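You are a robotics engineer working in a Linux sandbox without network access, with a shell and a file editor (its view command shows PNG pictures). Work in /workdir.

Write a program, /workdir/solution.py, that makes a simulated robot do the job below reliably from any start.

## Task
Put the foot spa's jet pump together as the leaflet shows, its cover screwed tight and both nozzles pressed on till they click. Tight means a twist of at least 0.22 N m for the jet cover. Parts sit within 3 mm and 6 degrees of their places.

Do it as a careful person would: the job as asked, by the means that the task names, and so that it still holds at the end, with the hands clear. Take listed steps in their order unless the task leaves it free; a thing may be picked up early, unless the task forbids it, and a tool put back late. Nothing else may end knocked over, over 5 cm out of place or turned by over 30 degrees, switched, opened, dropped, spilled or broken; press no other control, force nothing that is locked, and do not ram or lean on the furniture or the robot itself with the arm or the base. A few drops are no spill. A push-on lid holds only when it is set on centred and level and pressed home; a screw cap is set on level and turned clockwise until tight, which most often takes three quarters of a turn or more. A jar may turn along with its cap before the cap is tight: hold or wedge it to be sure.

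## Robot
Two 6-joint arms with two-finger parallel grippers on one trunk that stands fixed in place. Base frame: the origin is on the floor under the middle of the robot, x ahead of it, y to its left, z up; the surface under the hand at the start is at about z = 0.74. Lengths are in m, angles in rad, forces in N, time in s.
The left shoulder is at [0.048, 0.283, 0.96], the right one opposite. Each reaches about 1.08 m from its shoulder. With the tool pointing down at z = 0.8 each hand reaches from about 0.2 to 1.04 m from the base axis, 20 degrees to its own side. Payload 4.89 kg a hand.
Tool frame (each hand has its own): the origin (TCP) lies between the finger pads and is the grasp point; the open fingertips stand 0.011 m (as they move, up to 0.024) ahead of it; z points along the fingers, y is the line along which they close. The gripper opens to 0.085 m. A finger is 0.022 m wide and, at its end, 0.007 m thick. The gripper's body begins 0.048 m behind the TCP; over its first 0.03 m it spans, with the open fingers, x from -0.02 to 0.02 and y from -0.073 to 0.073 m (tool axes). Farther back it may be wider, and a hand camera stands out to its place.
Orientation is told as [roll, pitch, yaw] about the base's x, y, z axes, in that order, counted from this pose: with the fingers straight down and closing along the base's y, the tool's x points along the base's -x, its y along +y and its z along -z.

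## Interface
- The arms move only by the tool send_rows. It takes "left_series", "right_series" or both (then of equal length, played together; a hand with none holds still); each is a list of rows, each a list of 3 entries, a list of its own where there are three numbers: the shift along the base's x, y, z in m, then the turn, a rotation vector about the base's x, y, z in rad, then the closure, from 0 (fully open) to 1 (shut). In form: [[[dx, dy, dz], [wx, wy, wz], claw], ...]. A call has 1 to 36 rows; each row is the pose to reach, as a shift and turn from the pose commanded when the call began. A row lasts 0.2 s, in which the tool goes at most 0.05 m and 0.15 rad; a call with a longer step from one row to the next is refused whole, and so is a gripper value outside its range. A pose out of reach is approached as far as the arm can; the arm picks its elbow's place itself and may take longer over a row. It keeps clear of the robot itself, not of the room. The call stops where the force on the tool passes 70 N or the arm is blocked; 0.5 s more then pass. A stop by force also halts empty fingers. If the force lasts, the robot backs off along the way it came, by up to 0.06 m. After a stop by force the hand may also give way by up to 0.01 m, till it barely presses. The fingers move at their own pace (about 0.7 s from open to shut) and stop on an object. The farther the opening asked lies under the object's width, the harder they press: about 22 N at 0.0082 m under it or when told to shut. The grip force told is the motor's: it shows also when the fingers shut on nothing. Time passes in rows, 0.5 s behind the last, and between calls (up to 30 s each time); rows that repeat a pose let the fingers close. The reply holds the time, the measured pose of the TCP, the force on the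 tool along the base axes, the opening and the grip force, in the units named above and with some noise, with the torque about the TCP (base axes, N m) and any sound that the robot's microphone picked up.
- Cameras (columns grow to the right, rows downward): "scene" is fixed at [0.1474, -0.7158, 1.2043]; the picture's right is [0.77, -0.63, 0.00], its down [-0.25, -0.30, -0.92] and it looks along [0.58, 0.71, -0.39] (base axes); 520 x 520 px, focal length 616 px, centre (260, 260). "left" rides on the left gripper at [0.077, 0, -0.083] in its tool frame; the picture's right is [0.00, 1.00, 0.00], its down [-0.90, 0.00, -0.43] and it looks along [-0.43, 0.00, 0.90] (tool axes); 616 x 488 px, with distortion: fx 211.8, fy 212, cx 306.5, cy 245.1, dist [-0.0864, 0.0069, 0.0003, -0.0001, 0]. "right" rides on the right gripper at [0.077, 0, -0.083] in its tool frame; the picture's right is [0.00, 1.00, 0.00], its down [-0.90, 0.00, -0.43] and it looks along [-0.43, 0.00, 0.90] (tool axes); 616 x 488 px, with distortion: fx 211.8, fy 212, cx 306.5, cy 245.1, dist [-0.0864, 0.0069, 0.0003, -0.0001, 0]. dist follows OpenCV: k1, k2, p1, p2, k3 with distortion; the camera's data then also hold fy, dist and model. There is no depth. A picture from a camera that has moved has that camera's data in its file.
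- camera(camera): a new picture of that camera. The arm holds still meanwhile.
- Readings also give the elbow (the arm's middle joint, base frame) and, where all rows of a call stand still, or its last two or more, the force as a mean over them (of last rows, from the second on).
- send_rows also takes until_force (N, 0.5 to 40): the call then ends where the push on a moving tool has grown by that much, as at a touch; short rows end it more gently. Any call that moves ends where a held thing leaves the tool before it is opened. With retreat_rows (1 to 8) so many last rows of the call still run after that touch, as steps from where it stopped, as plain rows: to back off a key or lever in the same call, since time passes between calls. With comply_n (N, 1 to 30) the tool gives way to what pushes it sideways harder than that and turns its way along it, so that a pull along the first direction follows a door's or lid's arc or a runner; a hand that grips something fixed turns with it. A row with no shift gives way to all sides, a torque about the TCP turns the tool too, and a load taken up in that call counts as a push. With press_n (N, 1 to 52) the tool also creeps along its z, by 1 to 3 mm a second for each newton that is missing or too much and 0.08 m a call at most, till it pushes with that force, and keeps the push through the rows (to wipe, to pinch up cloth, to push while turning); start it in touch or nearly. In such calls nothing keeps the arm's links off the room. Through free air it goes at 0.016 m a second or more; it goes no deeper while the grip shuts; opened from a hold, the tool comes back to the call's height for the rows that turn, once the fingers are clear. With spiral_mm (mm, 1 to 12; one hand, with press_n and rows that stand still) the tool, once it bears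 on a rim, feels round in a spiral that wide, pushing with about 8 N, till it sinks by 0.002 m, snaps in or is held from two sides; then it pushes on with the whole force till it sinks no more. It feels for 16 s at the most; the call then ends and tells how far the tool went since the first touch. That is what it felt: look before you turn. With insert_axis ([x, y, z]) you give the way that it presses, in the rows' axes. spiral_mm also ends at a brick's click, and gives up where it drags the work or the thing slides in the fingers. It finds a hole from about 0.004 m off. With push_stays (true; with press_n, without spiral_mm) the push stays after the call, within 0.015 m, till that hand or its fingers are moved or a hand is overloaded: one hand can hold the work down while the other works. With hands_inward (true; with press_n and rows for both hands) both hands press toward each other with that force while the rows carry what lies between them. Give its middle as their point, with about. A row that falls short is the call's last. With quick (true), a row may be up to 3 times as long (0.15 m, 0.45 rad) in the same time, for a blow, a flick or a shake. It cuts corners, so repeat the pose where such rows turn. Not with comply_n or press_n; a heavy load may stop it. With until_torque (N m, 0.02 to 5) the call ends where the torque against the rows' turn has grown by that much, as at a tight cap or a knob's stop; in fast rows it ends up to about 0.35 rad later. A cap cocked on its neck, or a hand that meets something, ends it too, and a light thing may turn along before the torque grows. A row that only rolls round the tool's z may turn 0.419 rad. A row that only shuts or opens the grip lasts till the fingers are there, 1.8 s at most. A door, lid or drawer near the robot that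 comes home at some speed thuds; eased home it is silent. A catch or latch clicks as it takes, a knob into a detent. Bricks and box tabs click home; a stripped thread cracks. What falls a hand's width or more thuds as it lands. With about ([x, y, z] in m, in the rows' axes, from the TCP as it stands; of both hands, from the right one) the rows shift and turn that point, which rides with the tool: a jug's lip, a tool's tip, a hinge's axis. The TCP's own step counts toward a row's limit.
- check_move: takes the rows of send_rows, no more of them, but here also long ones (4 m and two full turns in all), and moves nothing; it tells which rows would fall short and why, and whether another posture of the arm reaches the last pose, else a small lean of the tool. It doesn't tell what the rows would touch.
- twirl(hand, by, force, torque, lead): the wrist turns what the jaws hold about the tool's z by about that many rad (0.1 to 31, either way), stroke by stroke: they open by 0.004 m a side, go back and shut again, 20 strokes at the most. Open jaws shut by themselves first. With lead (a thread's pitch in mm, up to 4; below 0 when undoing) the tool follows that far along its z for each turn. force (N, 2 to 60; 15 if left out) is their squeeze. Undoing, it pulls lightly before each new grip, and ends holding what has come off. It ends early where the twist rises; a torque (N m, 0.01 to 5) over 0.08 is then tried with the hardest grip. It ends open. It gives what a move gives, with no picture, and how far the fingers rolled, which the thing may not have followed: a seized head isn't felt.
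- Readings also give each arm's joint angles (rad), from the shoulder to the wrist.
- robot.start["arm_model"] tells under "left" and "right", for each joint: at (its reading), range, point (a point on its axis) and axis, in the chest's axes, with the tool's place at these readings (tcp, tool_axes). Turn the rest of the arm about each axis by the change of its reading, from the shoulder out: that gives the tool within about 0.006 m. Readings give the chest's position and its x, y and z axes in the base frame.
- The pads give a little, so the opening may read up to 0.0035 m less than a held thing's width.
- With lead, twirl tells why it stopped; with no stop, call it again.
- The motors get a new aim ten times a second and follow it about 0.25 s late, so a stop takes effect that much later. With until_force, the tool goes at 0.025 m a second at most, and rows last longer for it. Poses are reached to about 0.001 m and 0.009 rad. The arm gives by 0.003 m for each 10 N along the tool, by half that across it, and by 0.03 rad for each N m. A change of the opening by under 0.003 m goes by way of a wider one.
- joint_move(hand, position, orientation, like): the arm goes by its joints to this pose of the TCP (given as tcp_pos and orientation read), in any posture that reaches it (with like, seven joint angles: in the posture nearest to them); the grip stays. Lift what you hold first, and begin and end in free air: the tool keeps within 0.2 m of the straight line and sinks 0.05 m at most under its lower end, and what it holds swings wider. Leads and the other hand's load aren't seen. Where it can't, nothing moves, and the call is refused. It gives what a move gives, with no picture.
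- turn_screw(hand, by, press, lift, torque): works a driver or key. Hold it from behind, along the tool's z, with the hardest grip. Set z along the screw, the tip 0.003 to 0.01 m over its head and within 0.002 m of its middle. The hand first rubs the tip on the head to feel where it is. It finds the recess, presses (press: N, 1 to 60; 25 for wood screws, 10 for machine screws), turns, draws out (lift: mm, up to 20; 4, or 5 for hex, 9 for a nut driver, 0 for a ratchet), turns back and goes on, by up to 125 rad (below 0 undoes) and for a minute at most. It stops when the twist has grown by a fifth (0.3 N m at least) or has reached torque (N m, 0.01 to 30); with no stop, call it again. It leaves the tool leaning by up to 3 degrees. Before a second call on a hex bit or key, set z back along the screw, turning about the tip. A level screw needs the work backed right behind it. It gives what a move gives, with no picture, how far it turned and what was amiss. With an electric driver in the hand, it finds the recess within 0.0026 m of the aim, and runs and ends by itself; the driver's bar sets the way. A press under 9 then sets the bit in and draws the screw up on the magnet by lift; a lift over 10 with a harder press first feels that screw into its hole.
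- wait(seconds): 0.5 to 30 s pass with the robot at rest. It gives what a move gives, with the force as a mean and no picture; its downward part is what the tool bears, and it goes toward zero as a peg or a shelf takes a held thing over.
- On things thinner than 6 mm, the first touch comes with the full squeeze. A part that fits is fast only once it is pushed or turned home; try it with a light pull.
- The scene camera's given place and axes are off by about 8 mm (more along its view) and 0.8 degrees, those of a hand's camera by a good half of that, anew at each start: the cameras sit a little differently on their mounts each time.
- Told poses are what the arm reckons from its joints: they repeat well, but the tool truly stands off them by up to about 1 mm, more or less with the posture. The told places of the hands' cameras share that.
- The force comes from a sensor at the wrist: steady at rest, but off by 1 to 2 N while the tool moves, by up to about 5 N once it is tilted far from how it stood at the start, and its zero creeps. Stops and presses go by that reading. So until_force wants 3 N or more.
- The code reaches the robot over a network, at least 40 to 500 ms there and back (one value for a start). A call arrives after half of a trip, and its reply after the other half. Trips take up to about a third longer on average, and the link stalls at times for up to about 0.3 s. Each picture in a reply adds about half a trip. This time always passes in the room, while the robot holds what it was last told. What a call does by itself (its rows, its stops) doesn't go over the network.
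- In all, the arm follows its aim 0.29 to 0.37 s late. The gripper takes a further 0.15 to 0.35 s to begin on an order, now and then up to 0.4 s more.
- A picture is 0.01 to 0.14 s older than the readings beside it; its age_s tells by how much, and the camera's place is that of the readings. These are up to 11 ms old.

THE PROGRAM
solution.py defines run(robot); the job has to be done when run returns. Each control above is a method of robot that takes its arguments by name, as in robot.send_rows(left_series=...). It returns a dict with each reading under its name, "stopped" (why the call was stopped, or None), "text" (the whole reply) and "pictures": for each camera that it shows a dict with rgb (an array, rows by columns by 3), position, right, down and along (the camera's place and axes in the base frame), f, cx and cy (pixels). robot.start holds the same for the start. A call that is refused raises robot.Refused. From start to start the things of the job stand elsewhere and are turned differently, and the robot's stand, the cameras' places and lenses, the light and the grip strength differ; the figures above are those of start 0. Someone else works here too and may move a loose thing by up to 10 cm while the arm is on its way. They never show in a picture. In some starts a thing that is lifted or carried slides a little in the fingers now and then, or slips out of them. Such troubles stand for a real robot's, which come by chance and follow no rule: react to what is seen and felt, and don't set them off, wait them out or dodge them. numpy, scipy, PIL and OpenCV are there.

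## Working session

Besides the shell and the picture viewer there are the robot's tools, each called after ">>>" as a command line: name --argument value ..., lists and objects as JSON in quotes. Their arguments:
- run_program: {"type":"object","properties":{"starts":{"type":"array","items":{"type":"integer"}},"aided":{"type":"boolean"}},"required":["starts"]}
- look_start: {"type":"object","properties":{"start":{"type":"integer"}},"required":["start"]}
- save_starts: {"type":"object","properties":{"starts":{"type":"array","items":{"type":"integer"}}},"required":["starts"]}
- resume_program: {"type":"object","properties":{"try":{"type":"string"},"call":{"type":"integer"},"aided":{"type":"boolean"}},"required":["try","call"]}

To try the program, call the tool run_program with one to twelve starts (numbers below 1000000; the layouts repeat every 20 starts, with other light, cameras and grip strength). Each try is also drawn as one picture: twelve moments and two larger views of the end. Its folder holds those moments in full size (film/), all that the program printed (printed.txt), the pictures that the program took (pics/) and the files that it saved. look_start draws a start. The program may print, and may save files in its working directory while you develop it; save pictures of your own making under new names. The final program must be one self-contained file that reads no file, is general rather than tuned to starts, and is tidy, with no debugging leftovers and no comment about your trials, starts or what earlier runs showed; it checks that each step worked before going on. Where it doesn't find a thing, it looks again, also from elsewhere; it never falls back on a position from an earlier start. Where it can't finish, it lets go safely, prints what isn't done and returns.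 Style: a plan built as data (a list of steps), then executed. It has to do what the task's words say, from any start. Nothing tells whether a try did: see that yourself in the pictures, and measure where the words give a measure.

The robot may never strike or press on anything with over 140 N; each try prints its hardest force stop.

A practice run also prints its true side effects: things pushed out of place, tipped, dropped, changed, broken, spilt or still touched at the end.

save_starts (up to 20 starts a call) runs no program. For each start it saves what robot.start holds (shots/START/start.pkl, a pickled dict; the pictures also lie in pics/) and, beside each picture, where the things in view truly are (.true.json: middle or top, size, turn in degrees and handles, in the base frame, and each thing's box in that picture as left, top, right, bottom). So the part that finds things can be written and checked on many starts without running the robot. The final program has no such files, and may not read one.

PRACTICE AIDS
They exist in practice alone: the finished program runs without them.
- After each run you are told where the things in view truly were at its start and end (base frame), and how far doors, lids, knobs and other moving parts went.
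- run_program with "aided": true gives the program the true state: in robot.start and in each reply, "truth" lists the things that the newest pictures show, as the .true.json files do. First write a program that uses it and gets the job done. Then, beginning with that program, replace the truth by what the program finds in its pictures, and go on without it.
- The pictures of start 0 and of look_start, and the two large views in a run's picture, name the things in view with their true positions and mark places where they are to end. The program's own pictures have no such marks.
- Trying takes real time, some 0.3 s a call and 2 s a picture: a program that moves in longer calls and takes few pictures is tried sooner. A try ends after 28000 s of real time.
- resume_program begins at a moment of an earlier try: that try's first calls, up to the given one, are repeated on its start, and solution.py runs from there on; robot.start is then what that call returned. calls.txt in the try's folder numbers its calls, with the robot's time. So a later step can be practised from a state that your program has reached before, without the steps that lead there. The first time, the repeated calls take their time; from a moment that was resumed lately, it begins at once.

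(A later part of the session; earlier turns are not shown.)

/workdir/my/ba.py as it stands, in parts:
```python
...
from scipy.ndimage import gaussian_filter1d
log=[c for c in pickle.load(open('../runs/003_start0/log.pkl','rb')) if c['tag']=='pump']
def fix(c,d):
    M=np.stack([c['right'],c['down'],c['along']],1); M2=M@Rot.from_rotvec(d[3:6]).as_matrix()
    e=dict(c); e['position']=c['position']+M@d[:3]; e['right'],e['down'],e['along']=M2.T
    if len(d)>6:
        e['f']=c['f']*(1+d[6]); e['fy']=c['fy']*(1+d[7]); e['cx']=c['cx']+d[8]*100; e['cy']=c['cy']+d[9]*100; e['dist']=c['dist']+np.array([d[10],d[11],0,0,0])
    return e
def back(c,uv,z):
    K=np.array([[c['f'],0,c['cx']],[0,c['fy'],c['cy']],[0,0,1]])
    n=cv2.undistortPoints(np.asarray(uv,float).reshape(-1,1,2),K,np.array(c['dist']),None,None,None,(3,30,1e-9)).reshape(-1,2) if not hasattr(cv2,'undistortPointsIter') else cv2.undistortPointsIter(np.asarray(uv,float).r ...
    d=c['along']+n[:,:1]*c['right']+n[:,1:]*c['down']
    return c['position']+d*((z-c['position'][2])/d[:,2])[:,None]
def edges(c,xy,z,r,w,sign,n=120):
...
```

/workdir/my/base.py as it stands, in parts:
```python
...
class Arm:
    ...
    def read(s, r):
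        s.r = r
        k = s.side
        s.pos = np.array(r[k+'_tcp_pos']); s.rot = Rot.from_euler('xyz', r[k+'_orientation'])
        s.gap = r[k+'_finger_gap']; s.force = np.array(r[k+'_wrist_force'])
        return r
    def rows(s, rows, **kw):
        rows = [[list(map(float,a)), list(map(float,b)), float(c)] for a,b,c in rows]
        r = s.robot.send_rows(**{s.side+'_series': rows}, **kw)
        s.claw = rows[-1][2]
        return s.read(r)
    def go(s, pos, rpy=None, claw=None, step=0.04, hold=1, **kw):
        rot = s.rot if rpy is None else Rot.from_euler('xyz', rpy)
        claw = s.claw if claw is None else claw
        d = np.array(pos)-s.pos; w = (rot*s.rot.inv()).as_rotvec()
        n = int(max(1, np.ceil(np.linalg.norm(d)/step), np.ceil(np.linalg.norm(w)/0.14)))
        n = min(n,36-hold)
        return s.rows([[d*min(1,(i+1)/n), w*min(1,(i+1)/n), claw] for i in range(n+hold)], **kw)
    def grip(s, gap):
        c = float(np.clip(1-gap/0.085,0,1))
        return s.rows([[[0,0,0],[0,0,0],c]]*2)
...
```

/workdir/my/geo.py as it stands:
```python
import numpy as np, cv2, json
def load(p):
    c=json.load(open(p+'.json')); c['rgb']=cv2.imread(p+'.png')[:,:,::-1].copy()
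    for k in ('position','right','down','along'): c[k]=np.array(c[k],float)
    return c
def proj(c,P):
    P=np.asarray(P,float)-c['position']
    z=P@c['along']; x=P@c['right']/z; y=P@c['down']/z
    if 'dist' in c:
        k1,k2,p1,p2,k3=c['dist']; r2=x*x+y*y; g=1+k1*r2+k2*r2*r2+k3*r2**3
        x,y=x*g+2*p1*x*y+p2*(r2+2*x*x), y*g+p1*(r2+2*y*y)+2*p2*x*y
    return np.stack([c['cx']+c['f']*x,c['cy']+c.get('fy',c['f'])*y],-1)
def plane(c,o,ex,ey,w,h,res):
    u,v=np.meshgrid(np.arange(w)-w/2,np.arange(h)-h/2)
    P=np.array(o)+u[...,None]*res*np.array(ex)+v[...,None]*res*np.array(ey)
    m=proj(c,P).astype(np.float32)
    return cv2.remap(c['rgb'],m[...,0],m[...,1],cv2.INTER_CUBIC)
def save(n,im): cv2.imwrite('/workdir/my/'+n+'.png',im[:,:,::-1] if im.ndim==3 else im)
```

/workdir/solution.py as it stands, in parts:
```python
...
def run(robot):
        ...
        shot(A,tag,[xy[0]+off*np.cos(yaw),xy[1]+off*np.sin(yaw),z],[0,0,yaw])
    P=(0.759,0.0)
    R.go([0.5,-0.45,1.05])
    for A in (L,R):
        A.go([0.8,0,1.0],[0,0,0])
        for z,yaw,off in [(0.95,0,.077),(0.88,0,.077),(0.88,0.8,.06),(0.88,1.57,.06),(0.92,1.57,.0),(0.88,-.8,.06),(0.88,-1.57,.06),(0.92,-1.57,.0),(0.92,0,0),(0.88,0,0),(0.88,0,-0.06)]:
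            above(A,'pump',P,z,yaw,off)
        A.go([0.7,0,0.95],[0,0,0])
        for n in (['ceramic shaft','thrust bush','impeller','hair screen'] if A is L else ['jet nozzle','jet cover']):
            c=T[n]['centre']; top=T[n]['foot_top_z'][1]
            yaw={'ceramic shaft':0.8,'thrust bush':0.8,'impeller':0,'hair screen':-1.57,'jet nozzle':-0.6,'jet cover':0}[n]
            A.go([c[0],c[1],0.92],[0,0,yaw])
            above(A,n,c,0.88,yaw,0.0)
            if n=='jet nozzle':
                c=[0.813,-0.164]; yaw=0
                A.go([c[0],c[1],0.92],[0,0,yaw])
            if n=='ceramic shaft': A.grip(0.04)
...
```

View /workdir/my/a.png

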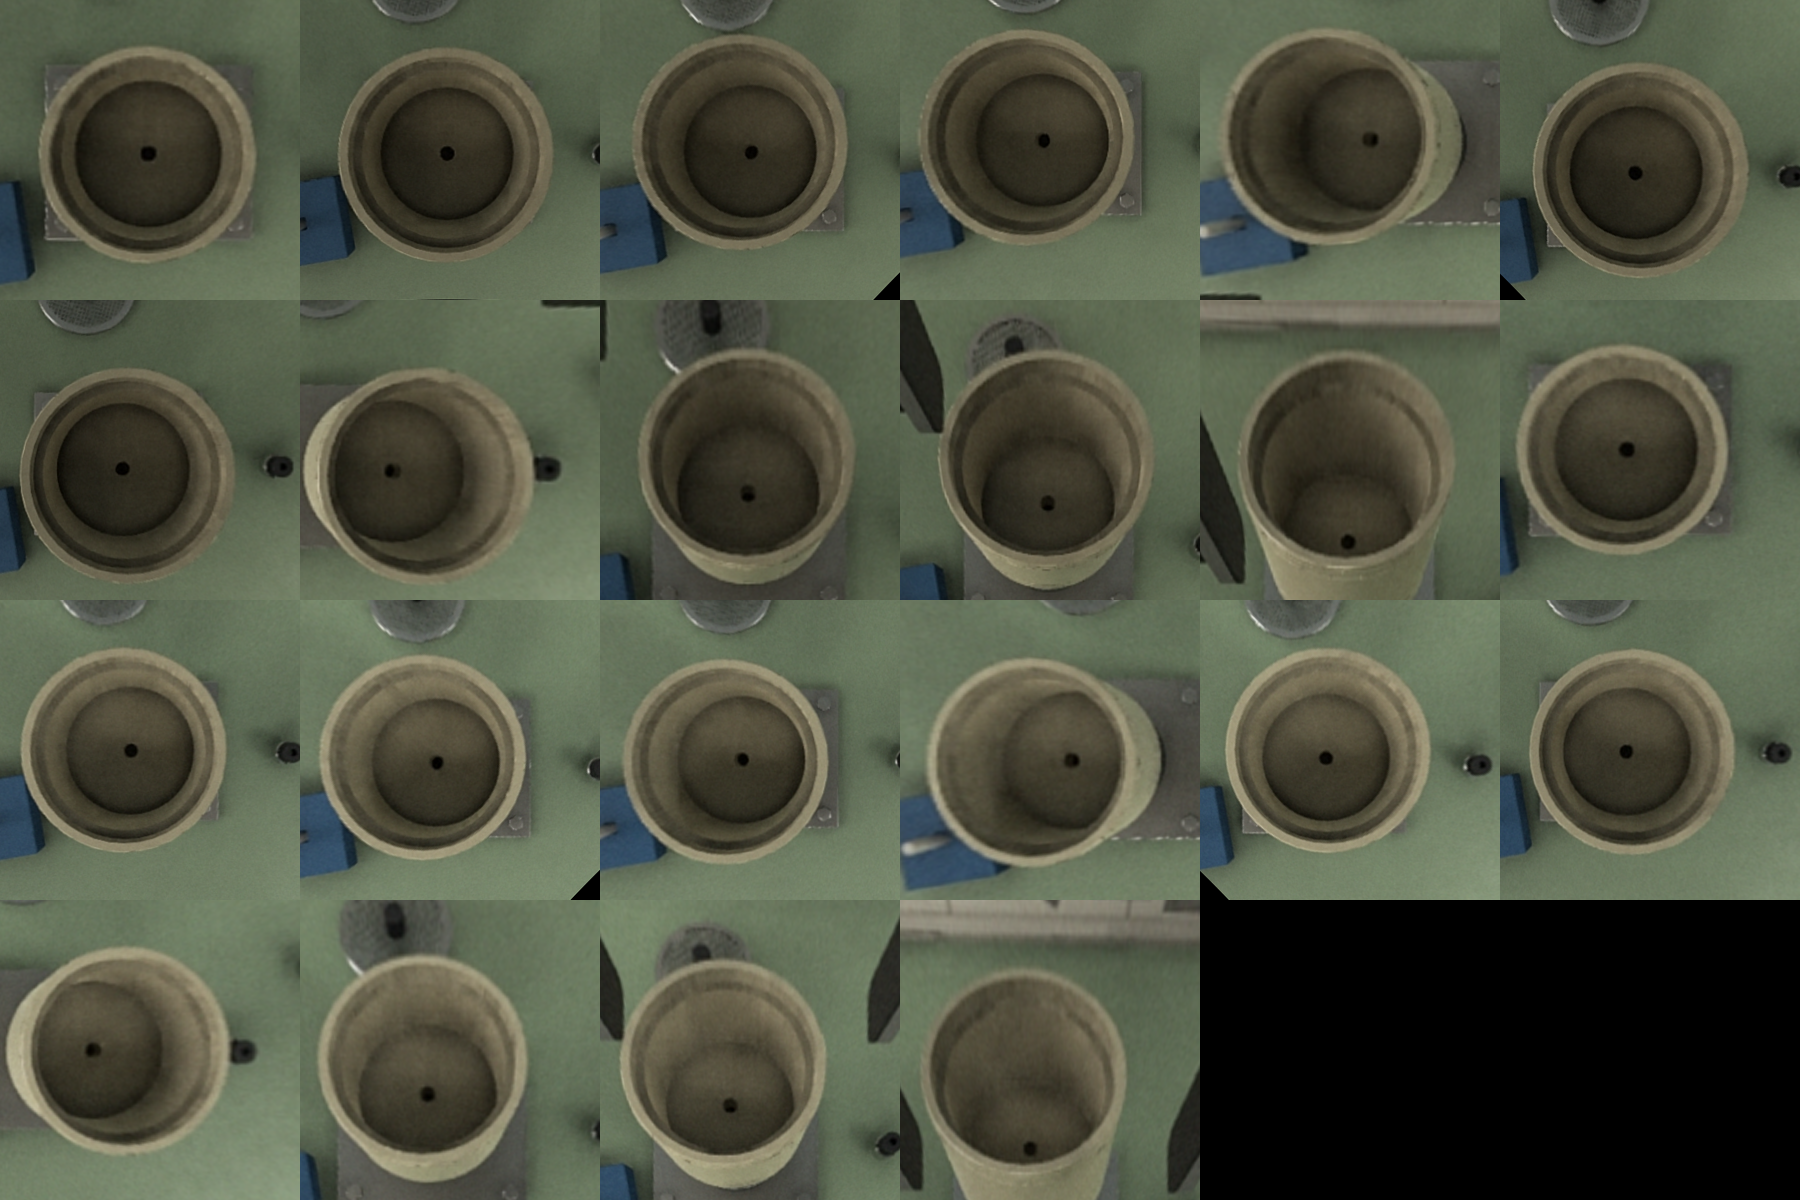

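```bash
cd /workdir/my; cat > ba2.py <<'E'
from ba import *
np.set_printoptions(precision=4,suppress=True,linewidth=160)
H=[(148,153),(447,153),(751,152),(1043,140),(1370,139),(1635,173),(122,468),(392,471),(747,493),(1047,502),(1348,541),(1627,449),(130,750),(437,762),(742,759),(1072,760),(1326,758),(1626,751),(93,1050),(428,1094),(730,1105),(1030,1148)]
hp=[proj(c,[0.759-(v%300-150)*.0004,-(u%300-150)*.0004,0.85]) for c,(u,v) in zip(log,H)]
full=pickle.load(open('../runs/003_start0/log.pkl','rb'))
out={}
for side,sl in (('left',slice(0,11)),('right',slice(11,22))):
    cs=log[sl]; h=hp[sl]
    f=lambda p: np.concatenate([proj(fix(c,p[:6]),p[6:9])-q for c,q in zip(cs,h)]+[p[:3]/0.02,p[3:6]/0.04])
    s=least_squares(f,np.r_[np.zeros(6),.759,0,.8],x_scale=0.001); print(side,s.x,np.std(s.fun))
    p=np.r_[s.x[:8],s.x[8]+0.048,0.0425,0.0385]
    for w in (0.004,0.002,0.0015):
        Eo=[edges(fix(c,p[:6]),p[6:8],p[8],p[9]+(0.002 if w==.004 else 0),w,0) for c in cs]
        use=[0,1,2,3,5,6]
        Ei=[edges(fix(c,p[:6]),p[6:8],p[8],p[10],w,1) for c in cs]
        def f(p,ext=False):
            r=[]
            d=np.r_[p[:6],p[11:]]
            for i,c in enumerate(cs):
                c=fix(c,d)
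                if i in use: r.append(np.linalg.norm(back(c,Eo[i],p[8])[:,:2]-p[6:8],axis=1)-p[9])
                r.append(np.linalg.norm(back(c,Ei[i],p[8])[:,:2]-p[6:8],axis=1)-p[10])
            return np.r_[np.concatenate(r)*1000,p[:3]/0.02]
        s=least_squares(f,p,x_scale=0.001,loss='cauchy',f_scale=0.2); p=s.x; print(p,np.median(abs(s.fun)))
    s2=least_squares(f,np.r_[p,np.zeros(6)],x_scale=0.001,loss='cauchy',f_scale=0.2); print('intr',s2.x,np.median(abs(s2.fun)))
    for i,c in enumerate(cs):
        P=back(fix(c,p[:6]),Ei[i],p[8])[:,:2]
        q=least_squares(lambda q:(np.linalg.norm(P-q[:2],axis=1)-q[2])*1000,p[[6,7,10]],loss='cauchy',f_scale=.2).x
        P=back(fix(c,p[:6]),Eo[i],p[8])[:,:2]
        q2=least_squares(lambda q:(np.linalg.norm(P-q[:2],axis=1)-q[2])*1000,p[[6,7,9]],loss='cauchy',f_scale=.2).x
        print('   ',i,((q-p[[6,7,10]])*1000).round(2),((q2-p[[6,7,9]])*1000).round(2),c['tcp'],c['rpy'])
    q=least_squares(lambda q: np.concatenate([proj(fix(c,p[:6]),q)-u for c,u in zip(cs,h)]),[.759,0,.8]); print('hole',q.x,np.std(q.fun))
    out[side]=p[:6]
    n,xy,z,r=('thrust bush',[0.683,0.189],0.749,0.0043) if side=='left' else ('jet cover',[0.674,-0.395],0.768,0.019)
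    pc=[fix(c,p[:6]) for c in full if c['tag']==n]; q=np.r_[xy,z,r]
    for w in (.003,.002,.001):
        E=[edges(c,q[:2],q[2],q[3],w,1 if side=='left' else -1) for c in pc]
        q=least_squares(lambda q:np.concatenate([np.linalg.norm(back(c,e,q[2])[:,:2]-q[:2],axis=1)-q[3] for c,e in zip(pc,E)])*1000,q,x_scale=.001,loss='cauchy',f_scale=.2).x
    print(n,q)
pickle.dump(out,open('cal0.pkl','wb'))
E
python3 ba2.py
```

```text
left [ 0.0068  0.0015 -0.0007  0.0075  0.0061  0.0016  0.7568  0.0094  0.8117] 0.3399492647441584
[ 0.0069 -0.0005  0.0004  0.0017  0.0073  0.0035  0.7567  0.0098  0.8482  0.0439  0.0395] 0.3246332628228585
[ 0.007   0.0038 -0.008   0.0035  0.0065  0.0008  0.7566  0.0097  0.8571  0.0437  0.0396] 0.20216183642275676
[ 0.007   0.0036 -0.0075  0.0037  0.0064  0.0008  0.7566  0.0097  0.8567  0.0437  0.0396] 0.20474314461927517
intr [ 0.0072  0.0033 -0.0068  0.0114  0.0053 -0.0005  0.7566  0.0097  0.8569  0.0437  0.0396 -0.0061 -0.0049 -0.0007 -0.0235  0.0007 -0.0012] 0.20345187170419526
    0 [-0.15  0.1  -0.6 ] [-0.1  -0.11  0.04] [0.8358 0.0003 0.9499] [0.0, 0.0, 0.0]
    1 [0.1  0.07 0.07] [ 0.09  0.16 -0.02] [0.8362 0.0003 0.8799] [0.0, 0.0, 0.0]
    2 [-0.03  0.42 -0.29] [-0.06 -0.03  0.03] [0.8011 0.0429 0.8799] [-0.002, 0.0, 0.801]
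    3 [ 0.01  0.28 -0.14] [-0.1  -0.14 -0.02] [0.7588 0.0605 0.8806] [0.0, 0.0, 1.575]
    4 [-0.02 -0.32  0.04] [-0.24 -0.34  0.08] [ 0.7587 -0.0008  0.9197] [0.0, 0.0, 1.566]
    5 [-0.06 -0.16  0.13] [-0.19 -0.01 -0.  ] [ 0.8011 -0.0426  0.8803] [0.002, 0.003, -0.796]
    6 [-0.03 -0.23  0.12] [-0.07 -0.1   0.04] [ 0.7587 -0.06    0.8801] [-0.002, -0.002, -1.578]
    7 [ 0.06  0.27 -0.18] [-0.13 -0.04 -0.18] [ 0.7594 -0.0003  0.9197] [-0.003, -0.001, -1.569]
    8 [ 0.07 -0.08  0.09] [-0.41  0.09  0.24] [0.7588 0.0001 0.9198] [0.004, 0.002, 0.0]
    9 [ 0.1  -0.27  0.18] [-0.22  0.05  0.16] [0.7589 0.0003 0.8799] [0.0, 0.0, 0.0]
    10 [-0.01  0.03  0.06] [-0.42  0.28  0.1 ] [ 0.6988 -0.0006  0.8802] [0.0, -0.001, 0.0]
hole [0.7567 0.0095 0.8182] 0.48195551348612875
thrust bush [0.6858 0.1913 0.744  0.004 ]
right [-0.0014 -0.0015 -0.0006  0.0049 -0.0046  0.      0.7568  0.0091  0.804 ] 0.21459193283991906
[-0.0016 -0.0152  0.0263  0.0024 -0.004  -0.0014  0.7566  0.0094  0.8126  0.0439  0.0395] 0.19793940211669872
[-0.0014 -0.0051  0.0052  0.0021 -0.005  -0.0025  0.7565  0.0094  0.8355  0.0437  0.0397] 0.19653601648728786
[-0.0014 -0.0037  0.0021  0.0017 -0.005  -0.0025  0.7565  0.0094  0.839   0.0437  0.0397] 0.20174716601955092
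intr [-0.0013 -0.0034  0.0015  0.0073 -0.0018 -0.0031  0.7565  0.0094  0.8405  0.0437  0.0396 -0.0029 -0.0036  0.0068 -0.0172 -0.0012  0.0009] 0.19919923482817486
    0 [-0.05  0.19 -0.42] [-0.02  0.07  0.05] [0.8362 0.0002 0.9496] [0.0, 0.0, 0.0]
    1 [-0.16  0.65 -0.48] [-0.02 -0.04 -0.05] [ 0.8357 -0.0006  0.8807] [0.0, 0.0, 0.0]
    2 [ 0.07  0.29 -0.09] [-0.05 -0.14  0.04] [0.8016 0.0436 0.8801] [0.0, 0.0, 0.798]
    3 [-0.02  0.22 -0.06] [-0.12 -0.25 -0.02] [0.7584 0.06   0.8794] [-0.002, 0.0, 1.57]
    4 [ 0.08 -0.22 -0.01] [-0.23 -0.28 -0.05] [ 0.759  -0.0005  0.9206] [-0.002, 0.0, 1.57]
    5 [ 0.13 -0.15  0.04] [ 0.02 -0.11 -0.06] [ 0.801  -0.0424  0.8795] [0.003, 0.002, -0.794]
    6 [-0.05 -0.08  0.18] [-0.14  0.15  0.04] [ 0.7591 -0.0608  0.8801] [0.003, 0.0, -1.569]
    7 [ 0.06 -0.05 -0.09] [-0.04  0.37  0.  ] [0.759  0.0004 0.9204] [-0.002, -0.007, -1.578]
    8 [-0.13 -0.08  0.03] [-0.71  0.02  0.23] [0.7592 0.0003 0.92  ] [-0.002, 0.004, 0.0]
    9 [0.17 0.03 0.2 ] [-0.5   0.17  0.3 ] [ 0.7588 -0.0003  0.8797] [0.004, 0.0, 0.0]
    10 [-0.04 -0.02  0.03] [-0.55  0.21  0.3 ] [0.6986 0.     0.88  ] [0.004, -0.002, 0.0]
hole [0.7566 0.0091 0.8003] 0.32039298932841587
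jet cover [ 0.6721 -0.3955  0.7668  0.0184]
```

```bash
cd /workdir/my; python3 - <<'E'
from geo import *
import pickle
from scipy.spatial.transform import Rotation as Rot
np.set_printoptions(precision=4,suppress=True,linewidth=170)
D=np.diag([-1.,1,-1])
def rel(c,tcp,rpy):
    R=Rot.from_euler('xyz',rpy).as_matrix()@D
    return R.T@(c['position']-tcp),R.T@c['along'],R.T@c['right']
for s in range(0,20,3):
    d=pickle.load(open(f'../shots/{s}/start.pkl','rb'))
    for k in ('left','right'):
        c=d['pictures'][k]; print(s,k[0],*rel(c,d[k+'_tcp_pos'],d[k+'_orientation']),c['f'],c['cx'],c['cy'],c['dist'][:2],c['rgb'].shape)
log=pickle.load(open('../runs/003_start0/log.pkl','rb'))
for c in log[:8]: print(*rel(c,c['tcp'],c['rpy']),c['rpy'])
ims=[cv2.resize(load(f'../shots/{s}/pics/000_{"left" if s%2 else "right"}')['rgb'][::-1,::-1][100:420],None,fx=.72,fy=.72,interpolation=cv2.INTER_AREA) for s in range(20)]
save('a',np.vstack([np.hstack(ims[i:i+4]) for i in range(0,20,4)]))
E
```

```text
0 l [ 0.0774  0.0002 -0.0837] [-0.431  -0.0009  0.9024] [-0.001   1.      0.0006] 211.8 306.5 245.1 [-0.0864  0.0069] (488, 616, 3)
0 r [ 0.0775 -0.0002 -0.0833] [-0.4313 -0.001   0.9022] [-0.0005  1.      0.0008] 211.8 306.5 245.1 [-0.0864  0.0069] (488, 616, 3)
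3 l [ 0.077  -0.0005 -0.0839] [-0.4283  0.0006  0.9037] [0.0014 1.     0.0001] 211.8 306.5 245.1 [-0.0864  0.0069] (488, 616, 3)
3 r [ 0.0767 -0.0006 -0.0834] [-0.4283  0.0009  0.9036] [ 0.0015  1.     -0.0002] 211.8 306.5 245.1 [-0.0864  0.0069] (488, 616, 3)
6 l [ 0.0764 -0.0002 -0.0838] [-0.4302  0.0007  0.9027] [-0.0006  1.     -0.001 ] 211.8 306.5 245.1 [-0.0864  0.0069] (488, 616, 3)
6 r [ 0.0764 -0.0009 -0.0832] [-0.4313  0.0008  0.9022] [ 0.0007  1.     -0.0006] 211.8 306.5 245.1 [-0.0864  0.0069] (488, 616, 3)
9 l [ 0.0764 -0.0001 -0.0835] [-0.4297 -0.0015  0.903 ] [-0.0001  1.      0.0015] 211.8 306.5 245.1 [-0.0864  0.0069] (488, 616, 3)
9 r [ 0.0764 -0.0004 -0.0834] [-0.4303  0.0002  0.9028] [0.0008 1.     0.0002] 211.8 306.5 245.1 [-0.0864  0.0069] (488, 616, 3)
12 l [ 0.0774 -0.0001 -0.0834] [-0.4297  0.0017  0.903 ] [ 0.0007  1.     -0.0015] 211.8 306.5 245.1 [-0.0864  0.0069] (488, 616, 3)
12 r [ 0.0764 -0.0003 -0.0804] [-0.4307  0.0006  0.9025] [ 0.0014  1.     -0.0001] 211.8 306.5 245.1 [-0.0864  0.0069] (488, 616, 3)
15 l [ 0.0774  0.     -0.0835] [-0.4307 -0.0003  0.9025] [-0.0016  1.     -0.0004] 211.8 306.5 245.1 [-0.0864  0.0069] (488, 616, 3)
15 r [ 0.0775 -0.0008 -0.0831] [-0.4308  0.0001  0.9025] [-0.0001  1.     -0.0003] 211.8 306.5 245.1 [-0.0864  0.0069] (488, 616, 3)
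18 l [ 0.0771 -0.0005 -0.0835] [-0.4294  0.0011  0.9031] [ 0.0002  1.     -0.0011] 211.8 306.5 245.1 [-0.0864  0.0069] (488, 616, 3)
18 r [ 0.0765 -0.0002 -0.083 ] [-0.429   0.0004  0.9033] [ 0.0001  1.     -0.0004] 211.8 306.5 245.1 [-0.0864  0.0069] (488, 616, 3)
[ 0.0772 -0.0003 -0.0835] [-0.4311 -0.001   0.9023] [-0.0011  1.      0.0007] [0.0, 0.0, 0.0]
[ 0.0772  0.0001 -0.0837] [-0.431  -0.0011  0.9024] [-0.0008  1.      0.0009] [0.0, 0.0, 0.0]
[ 0.0774  0.0003 -0.0835] [-0.4305 -0.0011  0.9026] [-0.0018  1.      0.0003] [-0.002, 0.0, 0.801]
[ 0.0771  0.0006 -0.0834] [-0.4305 -0.0021  0.9026] [-0.002   1.      0.0013] [0.0, 0.0, 1.575]
[ 0.0768  0.0004 -0.0837] [-0.4301 -0.0018  0.9028] [-0.0013  1.      0.0013] [0.0, 0.0, 1.566]
[ 0.0771 -0.0004 -0.0838] [-0.4307  0.0001  0.9025] [ 0.0001  1.     -0.0001] [0.002, 0.003, -0.796]
[ 0.0765 -0.0003 -0.0838] [-0.4304  0.0001  0.9027] [ 0.      1.     -0.0001] [-0.002, -0.002, -1.578]
[ 0.077  -0.0004 -0.0834] [-0.4315  0.0007  0.9021] [ 0.      1.     -0.0008] [-0.003, -0.001, -1.569]
```

View /workdir/my/a.png

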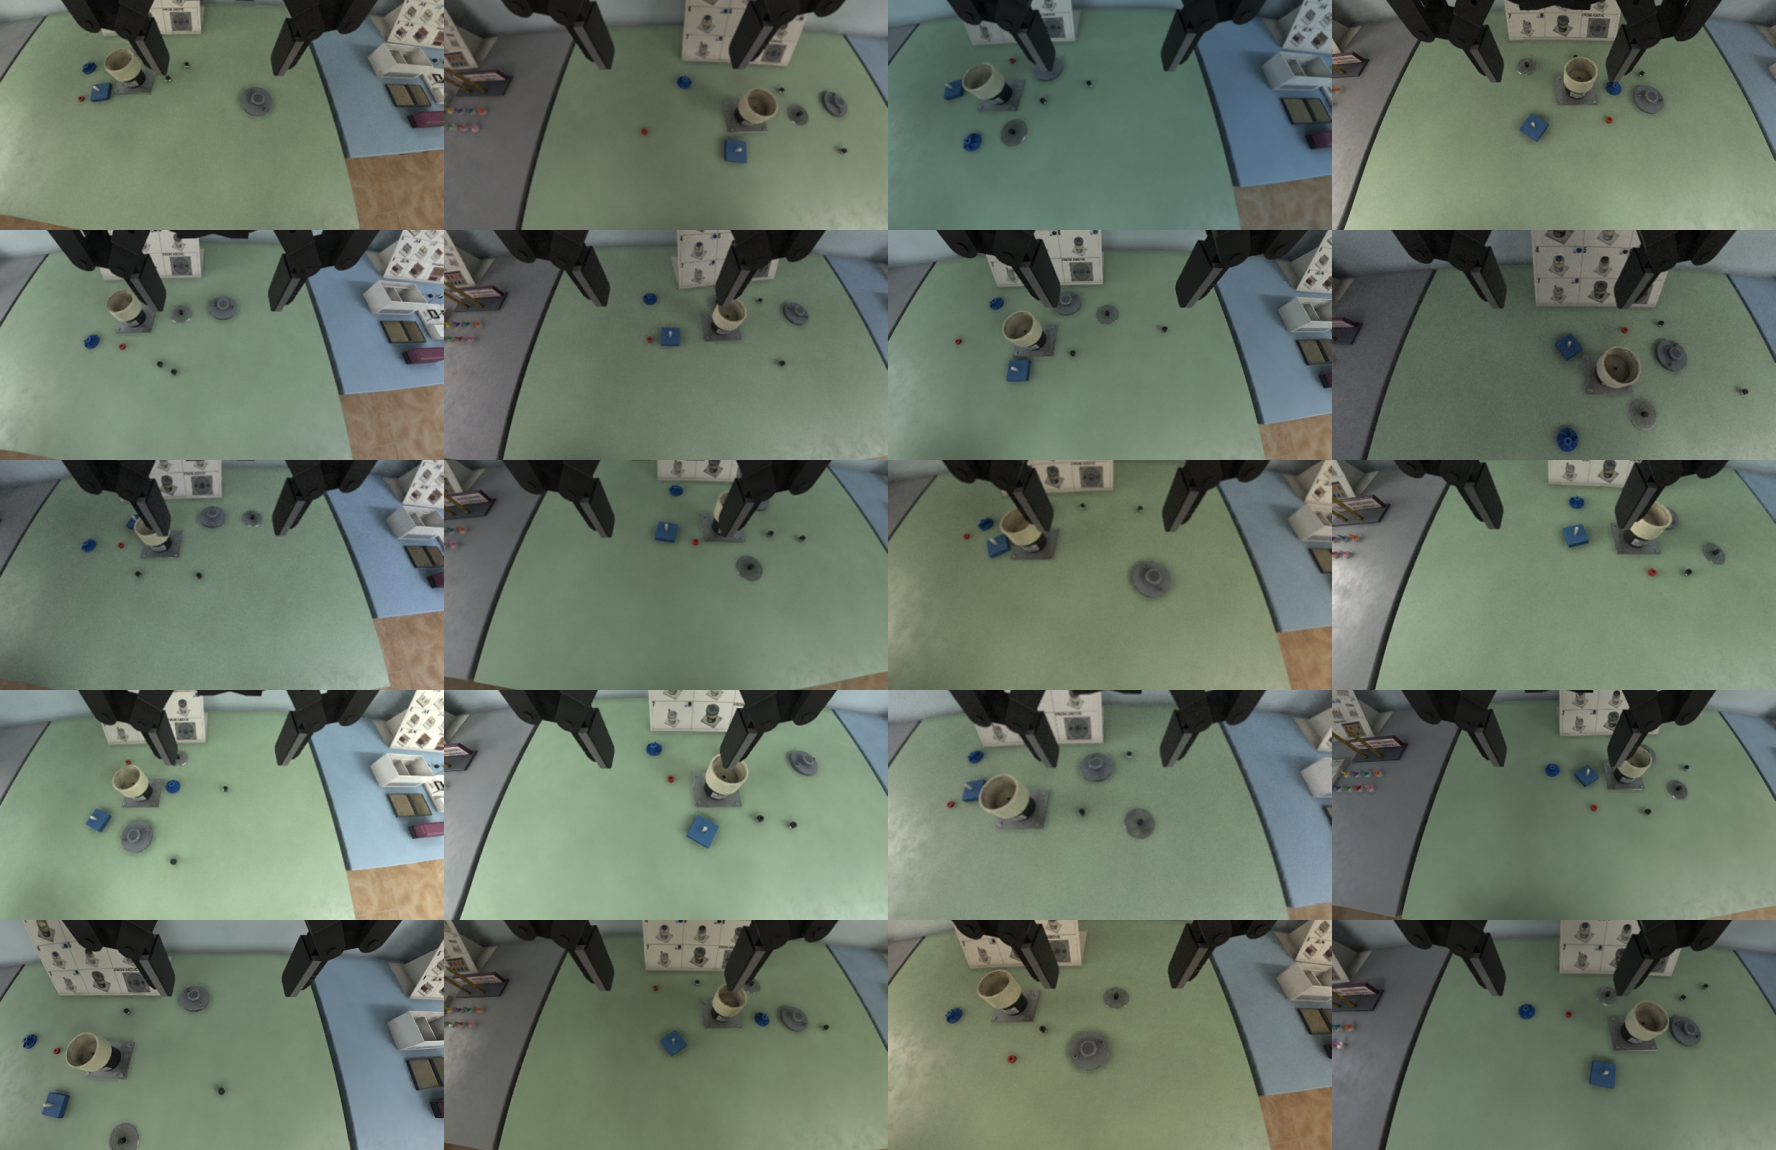

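```bash
cd /workdir; cat >> my/base.py <<'E'
STD=('t:','left_','right_','chest','left joints','right joints')
def show(A,tag,name=None):
    r=A.r
    extra=[l for l in r['text'].split('\n') if not l.startswith(STD)]
    print(tag,np.round(A.pos,4).tolist(),r[A.side+'_orientation'],'F',A.force.tolist(),'M',r[A.side+'_moment'],'gap',A.gap,r[A.side+'_finger_force'],r['stopped'],extra)
    if name:
        q=A.robot.camera(camera=A.side)
        for t in q['truth']:
            if name in t['name']: print('    truth',t['name'],t['centre'],t['foot_top_z'],t['yaw'],t['tilt'])
def fine(A,p,rpy,n=3):
    for i in range(n):
        A.go(p,rpy,hold=0)
        e=A.pos-np.array(p)
        if np.abs(e).max()<0.00025: break
    return A.r
E
cat my/base.py > solution.py; cat >> solution.py <<'E'
def run(robot):
    L=Arm(robot,'left'); R=Arm(robot,'right')
    X,Y=0.7566,0.0097; Z=[0,0,0]
    R.go([0.5,-0.45,1.05])
    L.go([0.6,0.1,0.79],Z,claw=1); show(L,'a')
    for i in range(4): L.go([0.6,0.1,0.775],Z,hold=0); show(L,'fine')
    L.go([0.6,0.1,0.755],Z,step=0.001,until_force=3,hold=0); show(L,'table')
    L.go([0.6,0.1,0.9],Z); L.go([X+0.042,Y,0.88],Z);  L.go([X+.042,Y,0.855],Z,step=0.001,until_force=3,hold=0); show(L,'rim')
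    L.go([X+.042,Y,0.88],Z); L.go([X+0.0275,Y,0.875],Z);  L.go([X+.0275,Y,0.85],Z,step=0.001,until_force=3,hold=0); show(L,'ledge')
    L.go([X+.0275,Y,0.88],Z); L.go([X,Y,0.88],Z); L.go([X,Y,0.84],Z); L.go([X,Y,0.815],Z,step=0.001,until_force=3,hold=0); show(L,'floor')
    L.go([X,Y,0.9],Z); L.go([0.705,0.116,0.9],Z,claw=0.65); fine(L,[0.705,0.116,0.82],Z); show(L,'hover','shaft')
    fine(L,[0.705,0.116,0.794],Z); L.grip(0); show(L,'grip','shaft')
    L.go([0.705,0.116,0.82],Z,step=0.01); L.go([0.705,0.116,0.91],Z); show(L,'up','shaft')
    L.go([X,Y,0.91],Z); fine(L,[X,Y,0.86],Z); show(L,'over','shaft')
    L.go([X,Y,0.83],Z,step=0.001,until_force=4,hold=0); show(L,'down','shaft')
    L.rows([[Z,Z,1]]*8,press_n=8,spiral_mm=3); show(L,'spiral','shaft')
    L.grip(0.02); show(L,'open','shaft'); L.go([X,Y,0.89],Z); show(L,'up','shaft')
E
```

```text
(no output)
```

>>> run_program --starts '[0]' --aided true

```text
start 0: the program ran to its end; ended at 83 s after 42 calls; force stops 0; side effects: none; picture: runs/004_start0/film.png
truly, at the start (base frame, m): ceramic shaft middle [0.705, 0.116, 0.765], turned -80.0 degrees; thrust bush middle [0.683, 0.189, 0.744], turned 89.0 degrees; impeller middle [0.812, 0.211, 0.751], turned 168.0 degrees; hair screen middle [0.897, 0.035, 0.748], turned -107.0 degrees; jet cover middle [0.674, -0.395, 0.754], turned -150.0 degrees; jet nozzle middle [0.813, -0.164, 0.749], turned -127.0 degrees; jet nozzle middle [0.756, -0.108, 0.749], turned -92.0 degrees; drying block middle [0.705, 0.116, 0.749], turned -80.0 degrees
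truly, at the end (base frame, m): ceramic shaft middle [0.757, 0.01, 0.818], turned -56.0 degrees; thrust bush middle [0.683, 0.189, 0.744], turned 89.0 degrees; impeller middle [0.812, 0.211, 0.751], turned 168.0 degrees; hair screen middle [0.897, 0.035, 0.748], turned -107.0 degrees; jet cover middle [0.674, -0.395, 0.754], turned -150.0 degrees; jet nozzle middle [0.813, -0.164, 0.749], turned -127.0 degrees; jet nozzle middle [0.756, -0.108, 0.749], turned -92.0 degrees; drying block middle [0.705, 0.116, 0.749], turned -80.0 degrees; leaflet middle [1.076, 0.006, 0.873], turned -91.0 degrees
ose now lies on the row's line, as far along as the tool got ["stopped in row 14 (left hand): the force on the tool changed by as much as was asked; the commanded pose now lies on the row's line, as far along as the tool got"]
floor [0.7567, 0.0099, 0.8328] [0.002, 0.0, 0.0] F [0.2, -0.1, 0.9] M [0.02, 0.01, 0.03] gap 0.0 17.4 stopped in row 10 (left hand): the force on the tool changed by as much as was asked; the commanded pose now lies on the row's line, as far along as the tool got ["stopped in row 10 (left hand): the force on the tool changed by as much as was asked; the commanded pose now lies on the row's line, as far along as the tool got"]
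hover [0.705, 0.1159, 0.8191] [-0.004, -0.007, 0.0] F [-0.3, 0.0, 0.0] M [0.01, -0.06, 0.0] gap 0.03 0.0 None []
    truth ceramic shaft [0.705, 0.116, 0.765] [0.746, 0.784] -80.0 0
grip [0.7049, 0.1163, 0.7945] [0.002, 0.002, 0.0] F [0.2, -0.2, 0.0] M [0.02, 0.01, 0.0] gap 0.008 21.6 None []
    truth ceramic shaft [0.705, 0.116, 0.765] [0.746, 0.784] -80.0 0
up [0.7047, 0.1157, 0.9099] [-0.005, 0.0, 0.0] F [0.1, -0.1, -0.1] M [0.02, 0.0, -0.02] gap 0.008 21.6 None []
    truth ceramic shaft [0.705, 0.115, 0.88] [0.861, 0.899] -80.0 0
over [0.7569, 0.01, 0.8605] [-0.002, 0.002, 0.0] F [0.0, -0.1, 0.0] M [0.01, 0.0, 0.0] gap 0.008 21.9 None []
    truth ceramic shaft [0.757, 0.01, 0.831] [0.812, 0.85] -80.0 0
down [0.7568, 0.0099, 0.8477] [0.0, 0.002, 0.0] F [-0.4, -0.2, 1.1] M [0.02, -0.07, 0.0] gap 0.008 21.4 stopped in row 16 (left hand): the force on the tool changed by as much as was asked; the commanded pose now lies on the row's line, as far along as the tool got ["stopped in row 16 (left hand): the force on the tool changed by as much as was asked; the commanded pose now lies on the row's line, as far along as the tool got"]
    truth ceramic shaft [0.757, 0.01, 0.818] [0.799, 0.837] -80.0 0
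spiral [0.7558, 0.0107, 0.8441] [-0.009, -0.005, -0.023] F [-1.7, -5.3, 9.4] M [-0.13, 0.05, -0.02] gap 0.008 21.4 None ['the left tool went since the first touch: [-0.0009, 0.0009, -0.0034]']
    truth ceramic shaft [0.757, 0.01, 0.818] [0.799, 0.837] -56.0 2
open [0.7558, 0.0106, 0.8442] [-0.011, -0.005, -0.023] F [0.2, -0.4, 0.1] M [0.06, 0.03, 0.0] gap 0.02 0.1 None []
    truth ceramic shaft [0.757, 0.01, 0.818] [0.799, 0.837] -56.0 0
up [0.7573, 0.0121, 0.8851] [0.007, 0.002, 0.024] F [0.0, 0.1, 0.0] M [0.01, -0.01, -0.01] gap 0.02 0.1 None []
    truth ceramic shaft [0.757, 0.01, 0.818] [0.799, 0.837] -56.0 0
```

```bash
cd /workdir; head -c 2200 runs/004_start0/printed.txt
```

```text
a [0.5996, 0.1001, 0.7901] [-0.003, 0.0, 0.0] F [-0.2, -0.1, 0.5] M [0.03, -0.05, 0.02] gap 0.0 18.0 None []
fine [0.6001, 0.1, 0.7749] [0.007, 0.0, 0.0] F [0.0, -0.1, 0.0] M [0.0, -0.01, 0.0] gap 0.0 17.7 None []
fine [0.6002, 0.1001, 0.7751] [-0.007, 0.0, 0.0] F [0.4, 0.1, 0.2] M [-0.02, 0.05, 0.0] gap 0.0 18.0 None []
fine [0.6002, 0.0999, 0.7752] [0.005, 0.002, 0.0] F [0.3, -0.4, 0.2] M [0.05, 0.04, 0.01] gap 0.0 17.2 None []
fine [0.6001, 0.1, 0.7752] [-0.002, -0.005, 0.0] F [-0.3, 0.1, 0.0] M [0.0, -0.06, 0.0] gap 0.0 18.2 None []
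table [0.6, 0.1001, 0.7638] [-0.002, -0.005, 0.0] F [-0.2, -0.2, 0.6] M [0.02, -0.04, 0.01] gap 0.0 17.5 stopped in row 15 (left hand): the force on the tool changed by as much as was asked; the commanded pose now lies on the row's line, as far along as the tool got ["stopped in row 15 (left hand): the force on the tool changed by as much as was asked; the commanded pose now lies on the row's line, as far along as the tool got"]
rim [0.7982, 0.0094, 0.8708] [0.002, 0.0, 0.0] F [0.3, 0.1, 1.0] M [-0.01, 0.05, 0.0] gap 0.0 18.1 stopped in row 13 (left hand): the force on the tool changed by as much as was asked; the commanded pose now lies on the row's line, as far along as the tool got ["stopped in row 13 (left hand): the force on the tool changed by as much as was asked; the commanded pose now lies on the row's line, as far along as the tool got"]
ledge [0.7847, 0.0097, 0.8647] [0.004, 0.0, 0.0] F [0.2, 0.0, 1.0] M [-0.01, 0.01, 0.01] gap 0.0 17.9 stopped in row 14 (left hand): the force on the tool changed by as much as was asked; the commanded pose now lies on the row's line, as far along as the tool got ["stopped in row 14 (left hand): the force on the tool changed by as much as was asked; the commanded pose now lies on the row's line, as far along as the tool got"]
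floor [0.7567, 0.0099, 0.8328] [0.002, 0.0, 0.0] F [0.2, -0.1, 0.9] M [0.02, 0.01, 0.03] gap 0.0 17.4 stopped in row 10 (left hand): the force on the tool changed by as much as was asked; the commanded pose now lies on the row's line, as far along as the tool got ["stopped in row 10 (left hand): the force on the tool changed by as much as was asked; the commanded p
```

```bash
cd /workdir; sed -i "s/if not l.startswith(STD)\]/if not l.startswith(STD) and l!=r['stopped']]/; s/r\['stopped'\],extra)/(r['stopped'] or '')[:70],extra)/" my/base.py; cat my/base.py > solution.py; cat >> solution.py <<'E'
def run(robot):
    L=Arm(robot,'left'); R=Arm(robot,'right')
    Z=[0,0,0]
    def sh(tag):
        c=robot.camera(camera='left')['pictures']['left']
        print(tag,L.pos,L.r['left_orientation'],c['position'],c['along'],c['right'])
    L.rows([[np.array([0.15,-0.1,-0.2])*(i+1)/8,Z,0] for i in range(8)]); sh('big')
    for i in range(3): L.rows([[Z,Z,0]]); sh('zero')
    L.read(robot.wait(seconds=2)); sh('wait')
    for d in (0.0003,0.0003,0.0003,-0.0003,-0.0003,-0.0003,0.001,-0.001,0.003,-0.003):
        L.rows([[[d,0,0],Z,0]]); sh('dx %g'%d)
    for d in (0.002,0.002,0.002,-0.002,-0.002,-0.002,0.01,-0.01):
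        L.rows([[Z,[d,0,0],0]]); sh('wx %g'%d)
    for k in range(3):
      for sg in (1,-1):
        L.rows([[np.array([0.05,0.05,0.06])*sg*min(1,(i+1)/4),Z,0] for i in range(4+2*k)]); sh('move hold %d'%(2*k))
    for k in range(2):
      for sg in (1,-1):
        L.rows([[np.array([0,0,0.03])*sg*min(1,(i+1)/6),Z,0] for i in range(6)]); sh('z')
E
```

```text
(no output)
```

>>> run_program --starts '[0]' --aided true

```text
start 0: the program ran to its end; ended at 66 s after 66 calls; force stops 0; side effects: none; picture: runs/005_start0/film.png
truly, at the start (base frame, m): ceramic shaft middle [0.705, 0.116, 0.765], turned -80.0 degrees; thrust bush middle [0.683, 0.189, 0.744], turned 89.0 degrees; impeller middle [0.812, 0.211, 0.751], turned 168.0 degrees; hair screen middle [0.897, 0.035, 0.748], turned -107.0 degrees; jet cover middle [0.674, -0.395, 0.754], turned -150.0 degrees; jet nozzle middle [0.813, -0.164, 0.749], turned -127.0 degrees; jet nozzle middle [0.756, -0.108, 0.749], turned -92.0 degrees; drying block middle [0.705, 0.116, 0.749], turned -80.0 degrees
truly, at the end (base frame, m): ceramic shaft middle [0.705, 0.116, 0.765], turned -80.0 degrees; thrust bush middle [0.683, 0.189, 0.744], turned 89.0 degrees; impeller middle [0.812, 0.211, 0.751], turned 168.0 degrees; hair screen middle [0.897, 0.035, 0.748], turned -107.0 degrees; jet cover middle [0.674, -0.395, 0.754], turned -150.0 degrees; jet nozzle middle [0.813, -0.164, 0.749], turned -127.0 degrees; jet nozzle middle [0.756, -0.108, 0.749], turned -92.0 degrees; drying block middle [0.705, 0.116, 0.749], turned -80.0 degrees; leaflet middle [1.076, 0.006, 0.873], turned -91.0 degrees
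396 0.933 ] [0.0, 0.0, 0.0] [0.6421 0.1396 1.0168] [ 0.4304 -0.0012 -0.9026] [ 1.e-03  1.e+00 -9.e-04]
dx -0.003 [0.7163 0.1392 0.9331] [0.0, 0.0, 0.0] [0.6389 0.1394 1.0168] [ 0.4312 -0.0011 -0.9023] [ 1.1e-03  1.0e+00 -6.0e-04]
wx 0.002 [0.7163 0.1392 0.933 ] [0.0, 0.0, 0.0] [0.639  0.1394 1.0167] [ 0.431  -0.001  -0.9024] [ 1.1e-03  1.0e+00 -5.0e-04]
wx 0.002 [0.7163 0.1392 0.933 ] [0.0, 0.0, 0.0] [0.639  0.1394 1.0167] [ 0.431  -0.001  -0.9024] [ 1.1e-03  1.0e+00 -6.0e-04]
wx 0.002 [0.7163 0.1392 0.933 ] [0.0, 0.0, 0.0] [0.639  0.1394 1.0167] [ 0.431  -0.001  -0.9024] [ 1.1e-03  1.0e+00 -6.0e-04]
wx -0.002 [0.7163 0.1392 0.933 ] [0.0, 0.0, 0.0] [0.639  0.1394 1.0167] [ 0.431  -0.001  -0.9024] [ 1.1e-03  1.0e+00 -6.0e-04]
wx -0.002 [0.7162 0.1392 0.933 ] [0.0, 0.0, 0.0] [0.639  0.1394 1.0168] [ 0.4311 -0.001  -0.9024] [ 1.1e-03  1.0e+00 -6.0e-04]
wx -0.002 [0.7163 0.1392 0.933 ] [0.0, 0.0, 0.0] [0.639  0.1394 1.0167] [ 0.431  -0.001  -0.9024] [ 1.1e-03  1.0e+00 -5.0e-04]
wx 0.01 [0.7161 0.1396 0.9329] [0.012, 0.002, 0.0] [0.639  0.1384 1.0167] [ 0.4297  0.0103 -0.9029] [0.001  0.9999 0.0119]
wx -0.01 [0.7162 0.1396 0.9331] [0.0, 0.0, 0.0] [0.6391 0.1396 1.0168] [ 0.4313 -0.0014 -0.9022] [ 0.001   1.     -0.0011]
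move hold 0 [0.766  0.1899 0.9933] [-0.002, 0.0, 0.0] [0.6887 0.1897 1.077 ] [ 0.4309 -0.0013 -0.9023] [ 1.1e-03  1.0e+00 -9.0e-04]
move hold 0 [0.7163 0.1394 0.9336] [0.0, -0.002, 0.0] [0.6388 0.1391 1.017 ] [ 0.4312 -0.0011 -0.9022] [ 1.1e-03  1.0e+00 -6.0e-04]
move hold 2 [0.7658 0.1897 0.9934] [0.0, 0.0, 0.0] [0.6883 0.1896 1.0767] [ 0.4309 -0.0011 -0.9024] [ 9.e-04  1.e+00 -6.e-04]
move hold 2 [0.7162 0.1396 0.933 ] [0.0, 0.0, 0.0] [0.6387 0.1397 1.0164] [ 0.4311 -0.0012 -0.9024] [ 1.e-03  1.e+00 -8.e-04]
move hold 4 [0.766  0.1894 0.9933] [0.0, 0.0, 0.0] [0.6886 0.1897 1.0769] [ 4.309e-01 -9.000e-04 -9.024e-01] [ 9.e-04  1.e+00 -7.e-04]
move hold 4 [0.7164 0.1398 0.9336] [0.0, 0.0, 0.0] [0.6392 0.14   1.0171] [ 4.310e-01 -9.000e-04 -9.023e-01] [ 1.e-03  1.e+00 -5.e-04]
z [0.7163 0.1399 0.9635] [0.0, 0.0, 0.0] [0.6389 0.1397 1.0468] [ 0.4306 -0.0012 -0.9026] [ 1.1e-03  1.0e+00 -9.0e-04]
z [0.7162 0.1401 0.9329] [0.0, 0.0, 0.0] [0.6388 0.14   1.0168] [ 0.4313 -0.0014 -0.9022] [ 0.0012  1.     -0.001 ]
z [0.7159 0.14   0.9627] [0.0, 0.0, 0.0] [0.6386 0.14   1.0463] [ 0.4311 -0.0013 -0.9023] [ 1.3e-03  1.0e+00 -8.0e-04]
z [0.7159 0.14   0.9331] [0.0, 0.0, 0.0] [0.6385 0.1399 1.0167] [ 4.311e-01 -8.000e-04 -9.022e-01] [ 6.e-04  1.e+00 -7.e-04]
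```

```bash
cd /workdir; head -n 12 runs/005_start0/printed.txt
```

```text
big [0.716  0.1393 0.9323] [0.0, 0.0, -0.002] [0.6385 0.1393 1.0161] [ 0.4309 -0.0011 -0.9024] [ 1.4e-03  1.0e+00 -6.0e-04]
zero [0.7159 0.1395 0.9324] [0.0, 0.0, -0.002] [0.6384 0.1394 1.0162] [ 0.4309 -0.0011 -0.9024] [ 1.4e-03  1.0e+00 -6.0e-04]
zero [0.7159 0.1396 0.9323] [0.0, 0.0, -0.002] [0.6384 0.1394 1.0162] [ 0.431  -0.0011 -0.9024] [ 1.4e-03  1.0e+00 -5.0e-04]
zero [0.7159 0.1396 0.9324] [0.0, 0.0, -0.002] [0.6384 0.1394 1.0162] [ 0.4309 -0.0011 -0.9024] [ 1.4e-03  1.0e+00 -6.0e-04]
wait [0.7159 0.1396 0.9324] [0.0, 0.0, -0.002] [0.6384 0.1394 1.0162] [ 0.431  -0.0011 -0.9024] [ 1.4e-03  1.0e+00 -6.0e-04]
dx 0.0003 [0.7159 0.1396 0.9323] [0.0, 0.0, -0.002] [0.6384 0.1394 1.0162] [ 0.431  -0.0011 -0.9024] [ 1.4e-03  1.0e+00 -5.0e-04]
dx 0.0003 [0.7169 0.1395 0.9331] [0.0, 0.0, 0.0] [0.6396 0.1394 1.0167] [ 0.4309 -0.001  -0.9024] [ 1.e-03  1.e+00 -6.e-04]
dx 0.0003 [0.7169 0.1394 0.9332] [0.0, 0.0, 0.0] [0.6396 0.1395 1.0167] [ 0.431  -0.001  -0.9024] [ 1.e-03  1.e+00 -7.e-04]
dx -0.0003 [0.7169 0.1394 0.9332] [0.0, 0.0, 0.0] [0.6396 0.1395 1.0167] [ 0.431  -0.001  -0.9024] [ 1.e-03  1.e+00 -7.e-04]
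dx -0.0003 [0.7163 0.1399 0.9332] [0.0, 0.0, 0.0] [0.6391 0.1402 1.0169] [ 0.4309 -0.0012 -0.9024] [ 1.e-03  1.e+00 -9.e-04]
dx -0.0003 [0.7162 0.1399 0.9332] [0.0, 0.0, 0.0] [0.6391 0.1402 1.0169] [ 0.4308 -0.0012 -0.9025] [ 1.1e-03  1.0e+00 -9.0e-04]
dx 0.001 [0.7169 0.1392 0.9331] [0.0, 0.0, 0.0] [0.6395 0.1392 1.017 ] [ 0.4309 -0.0011 -0.9024] [ 1.e-03  1.e+00 -7.e-04]
```

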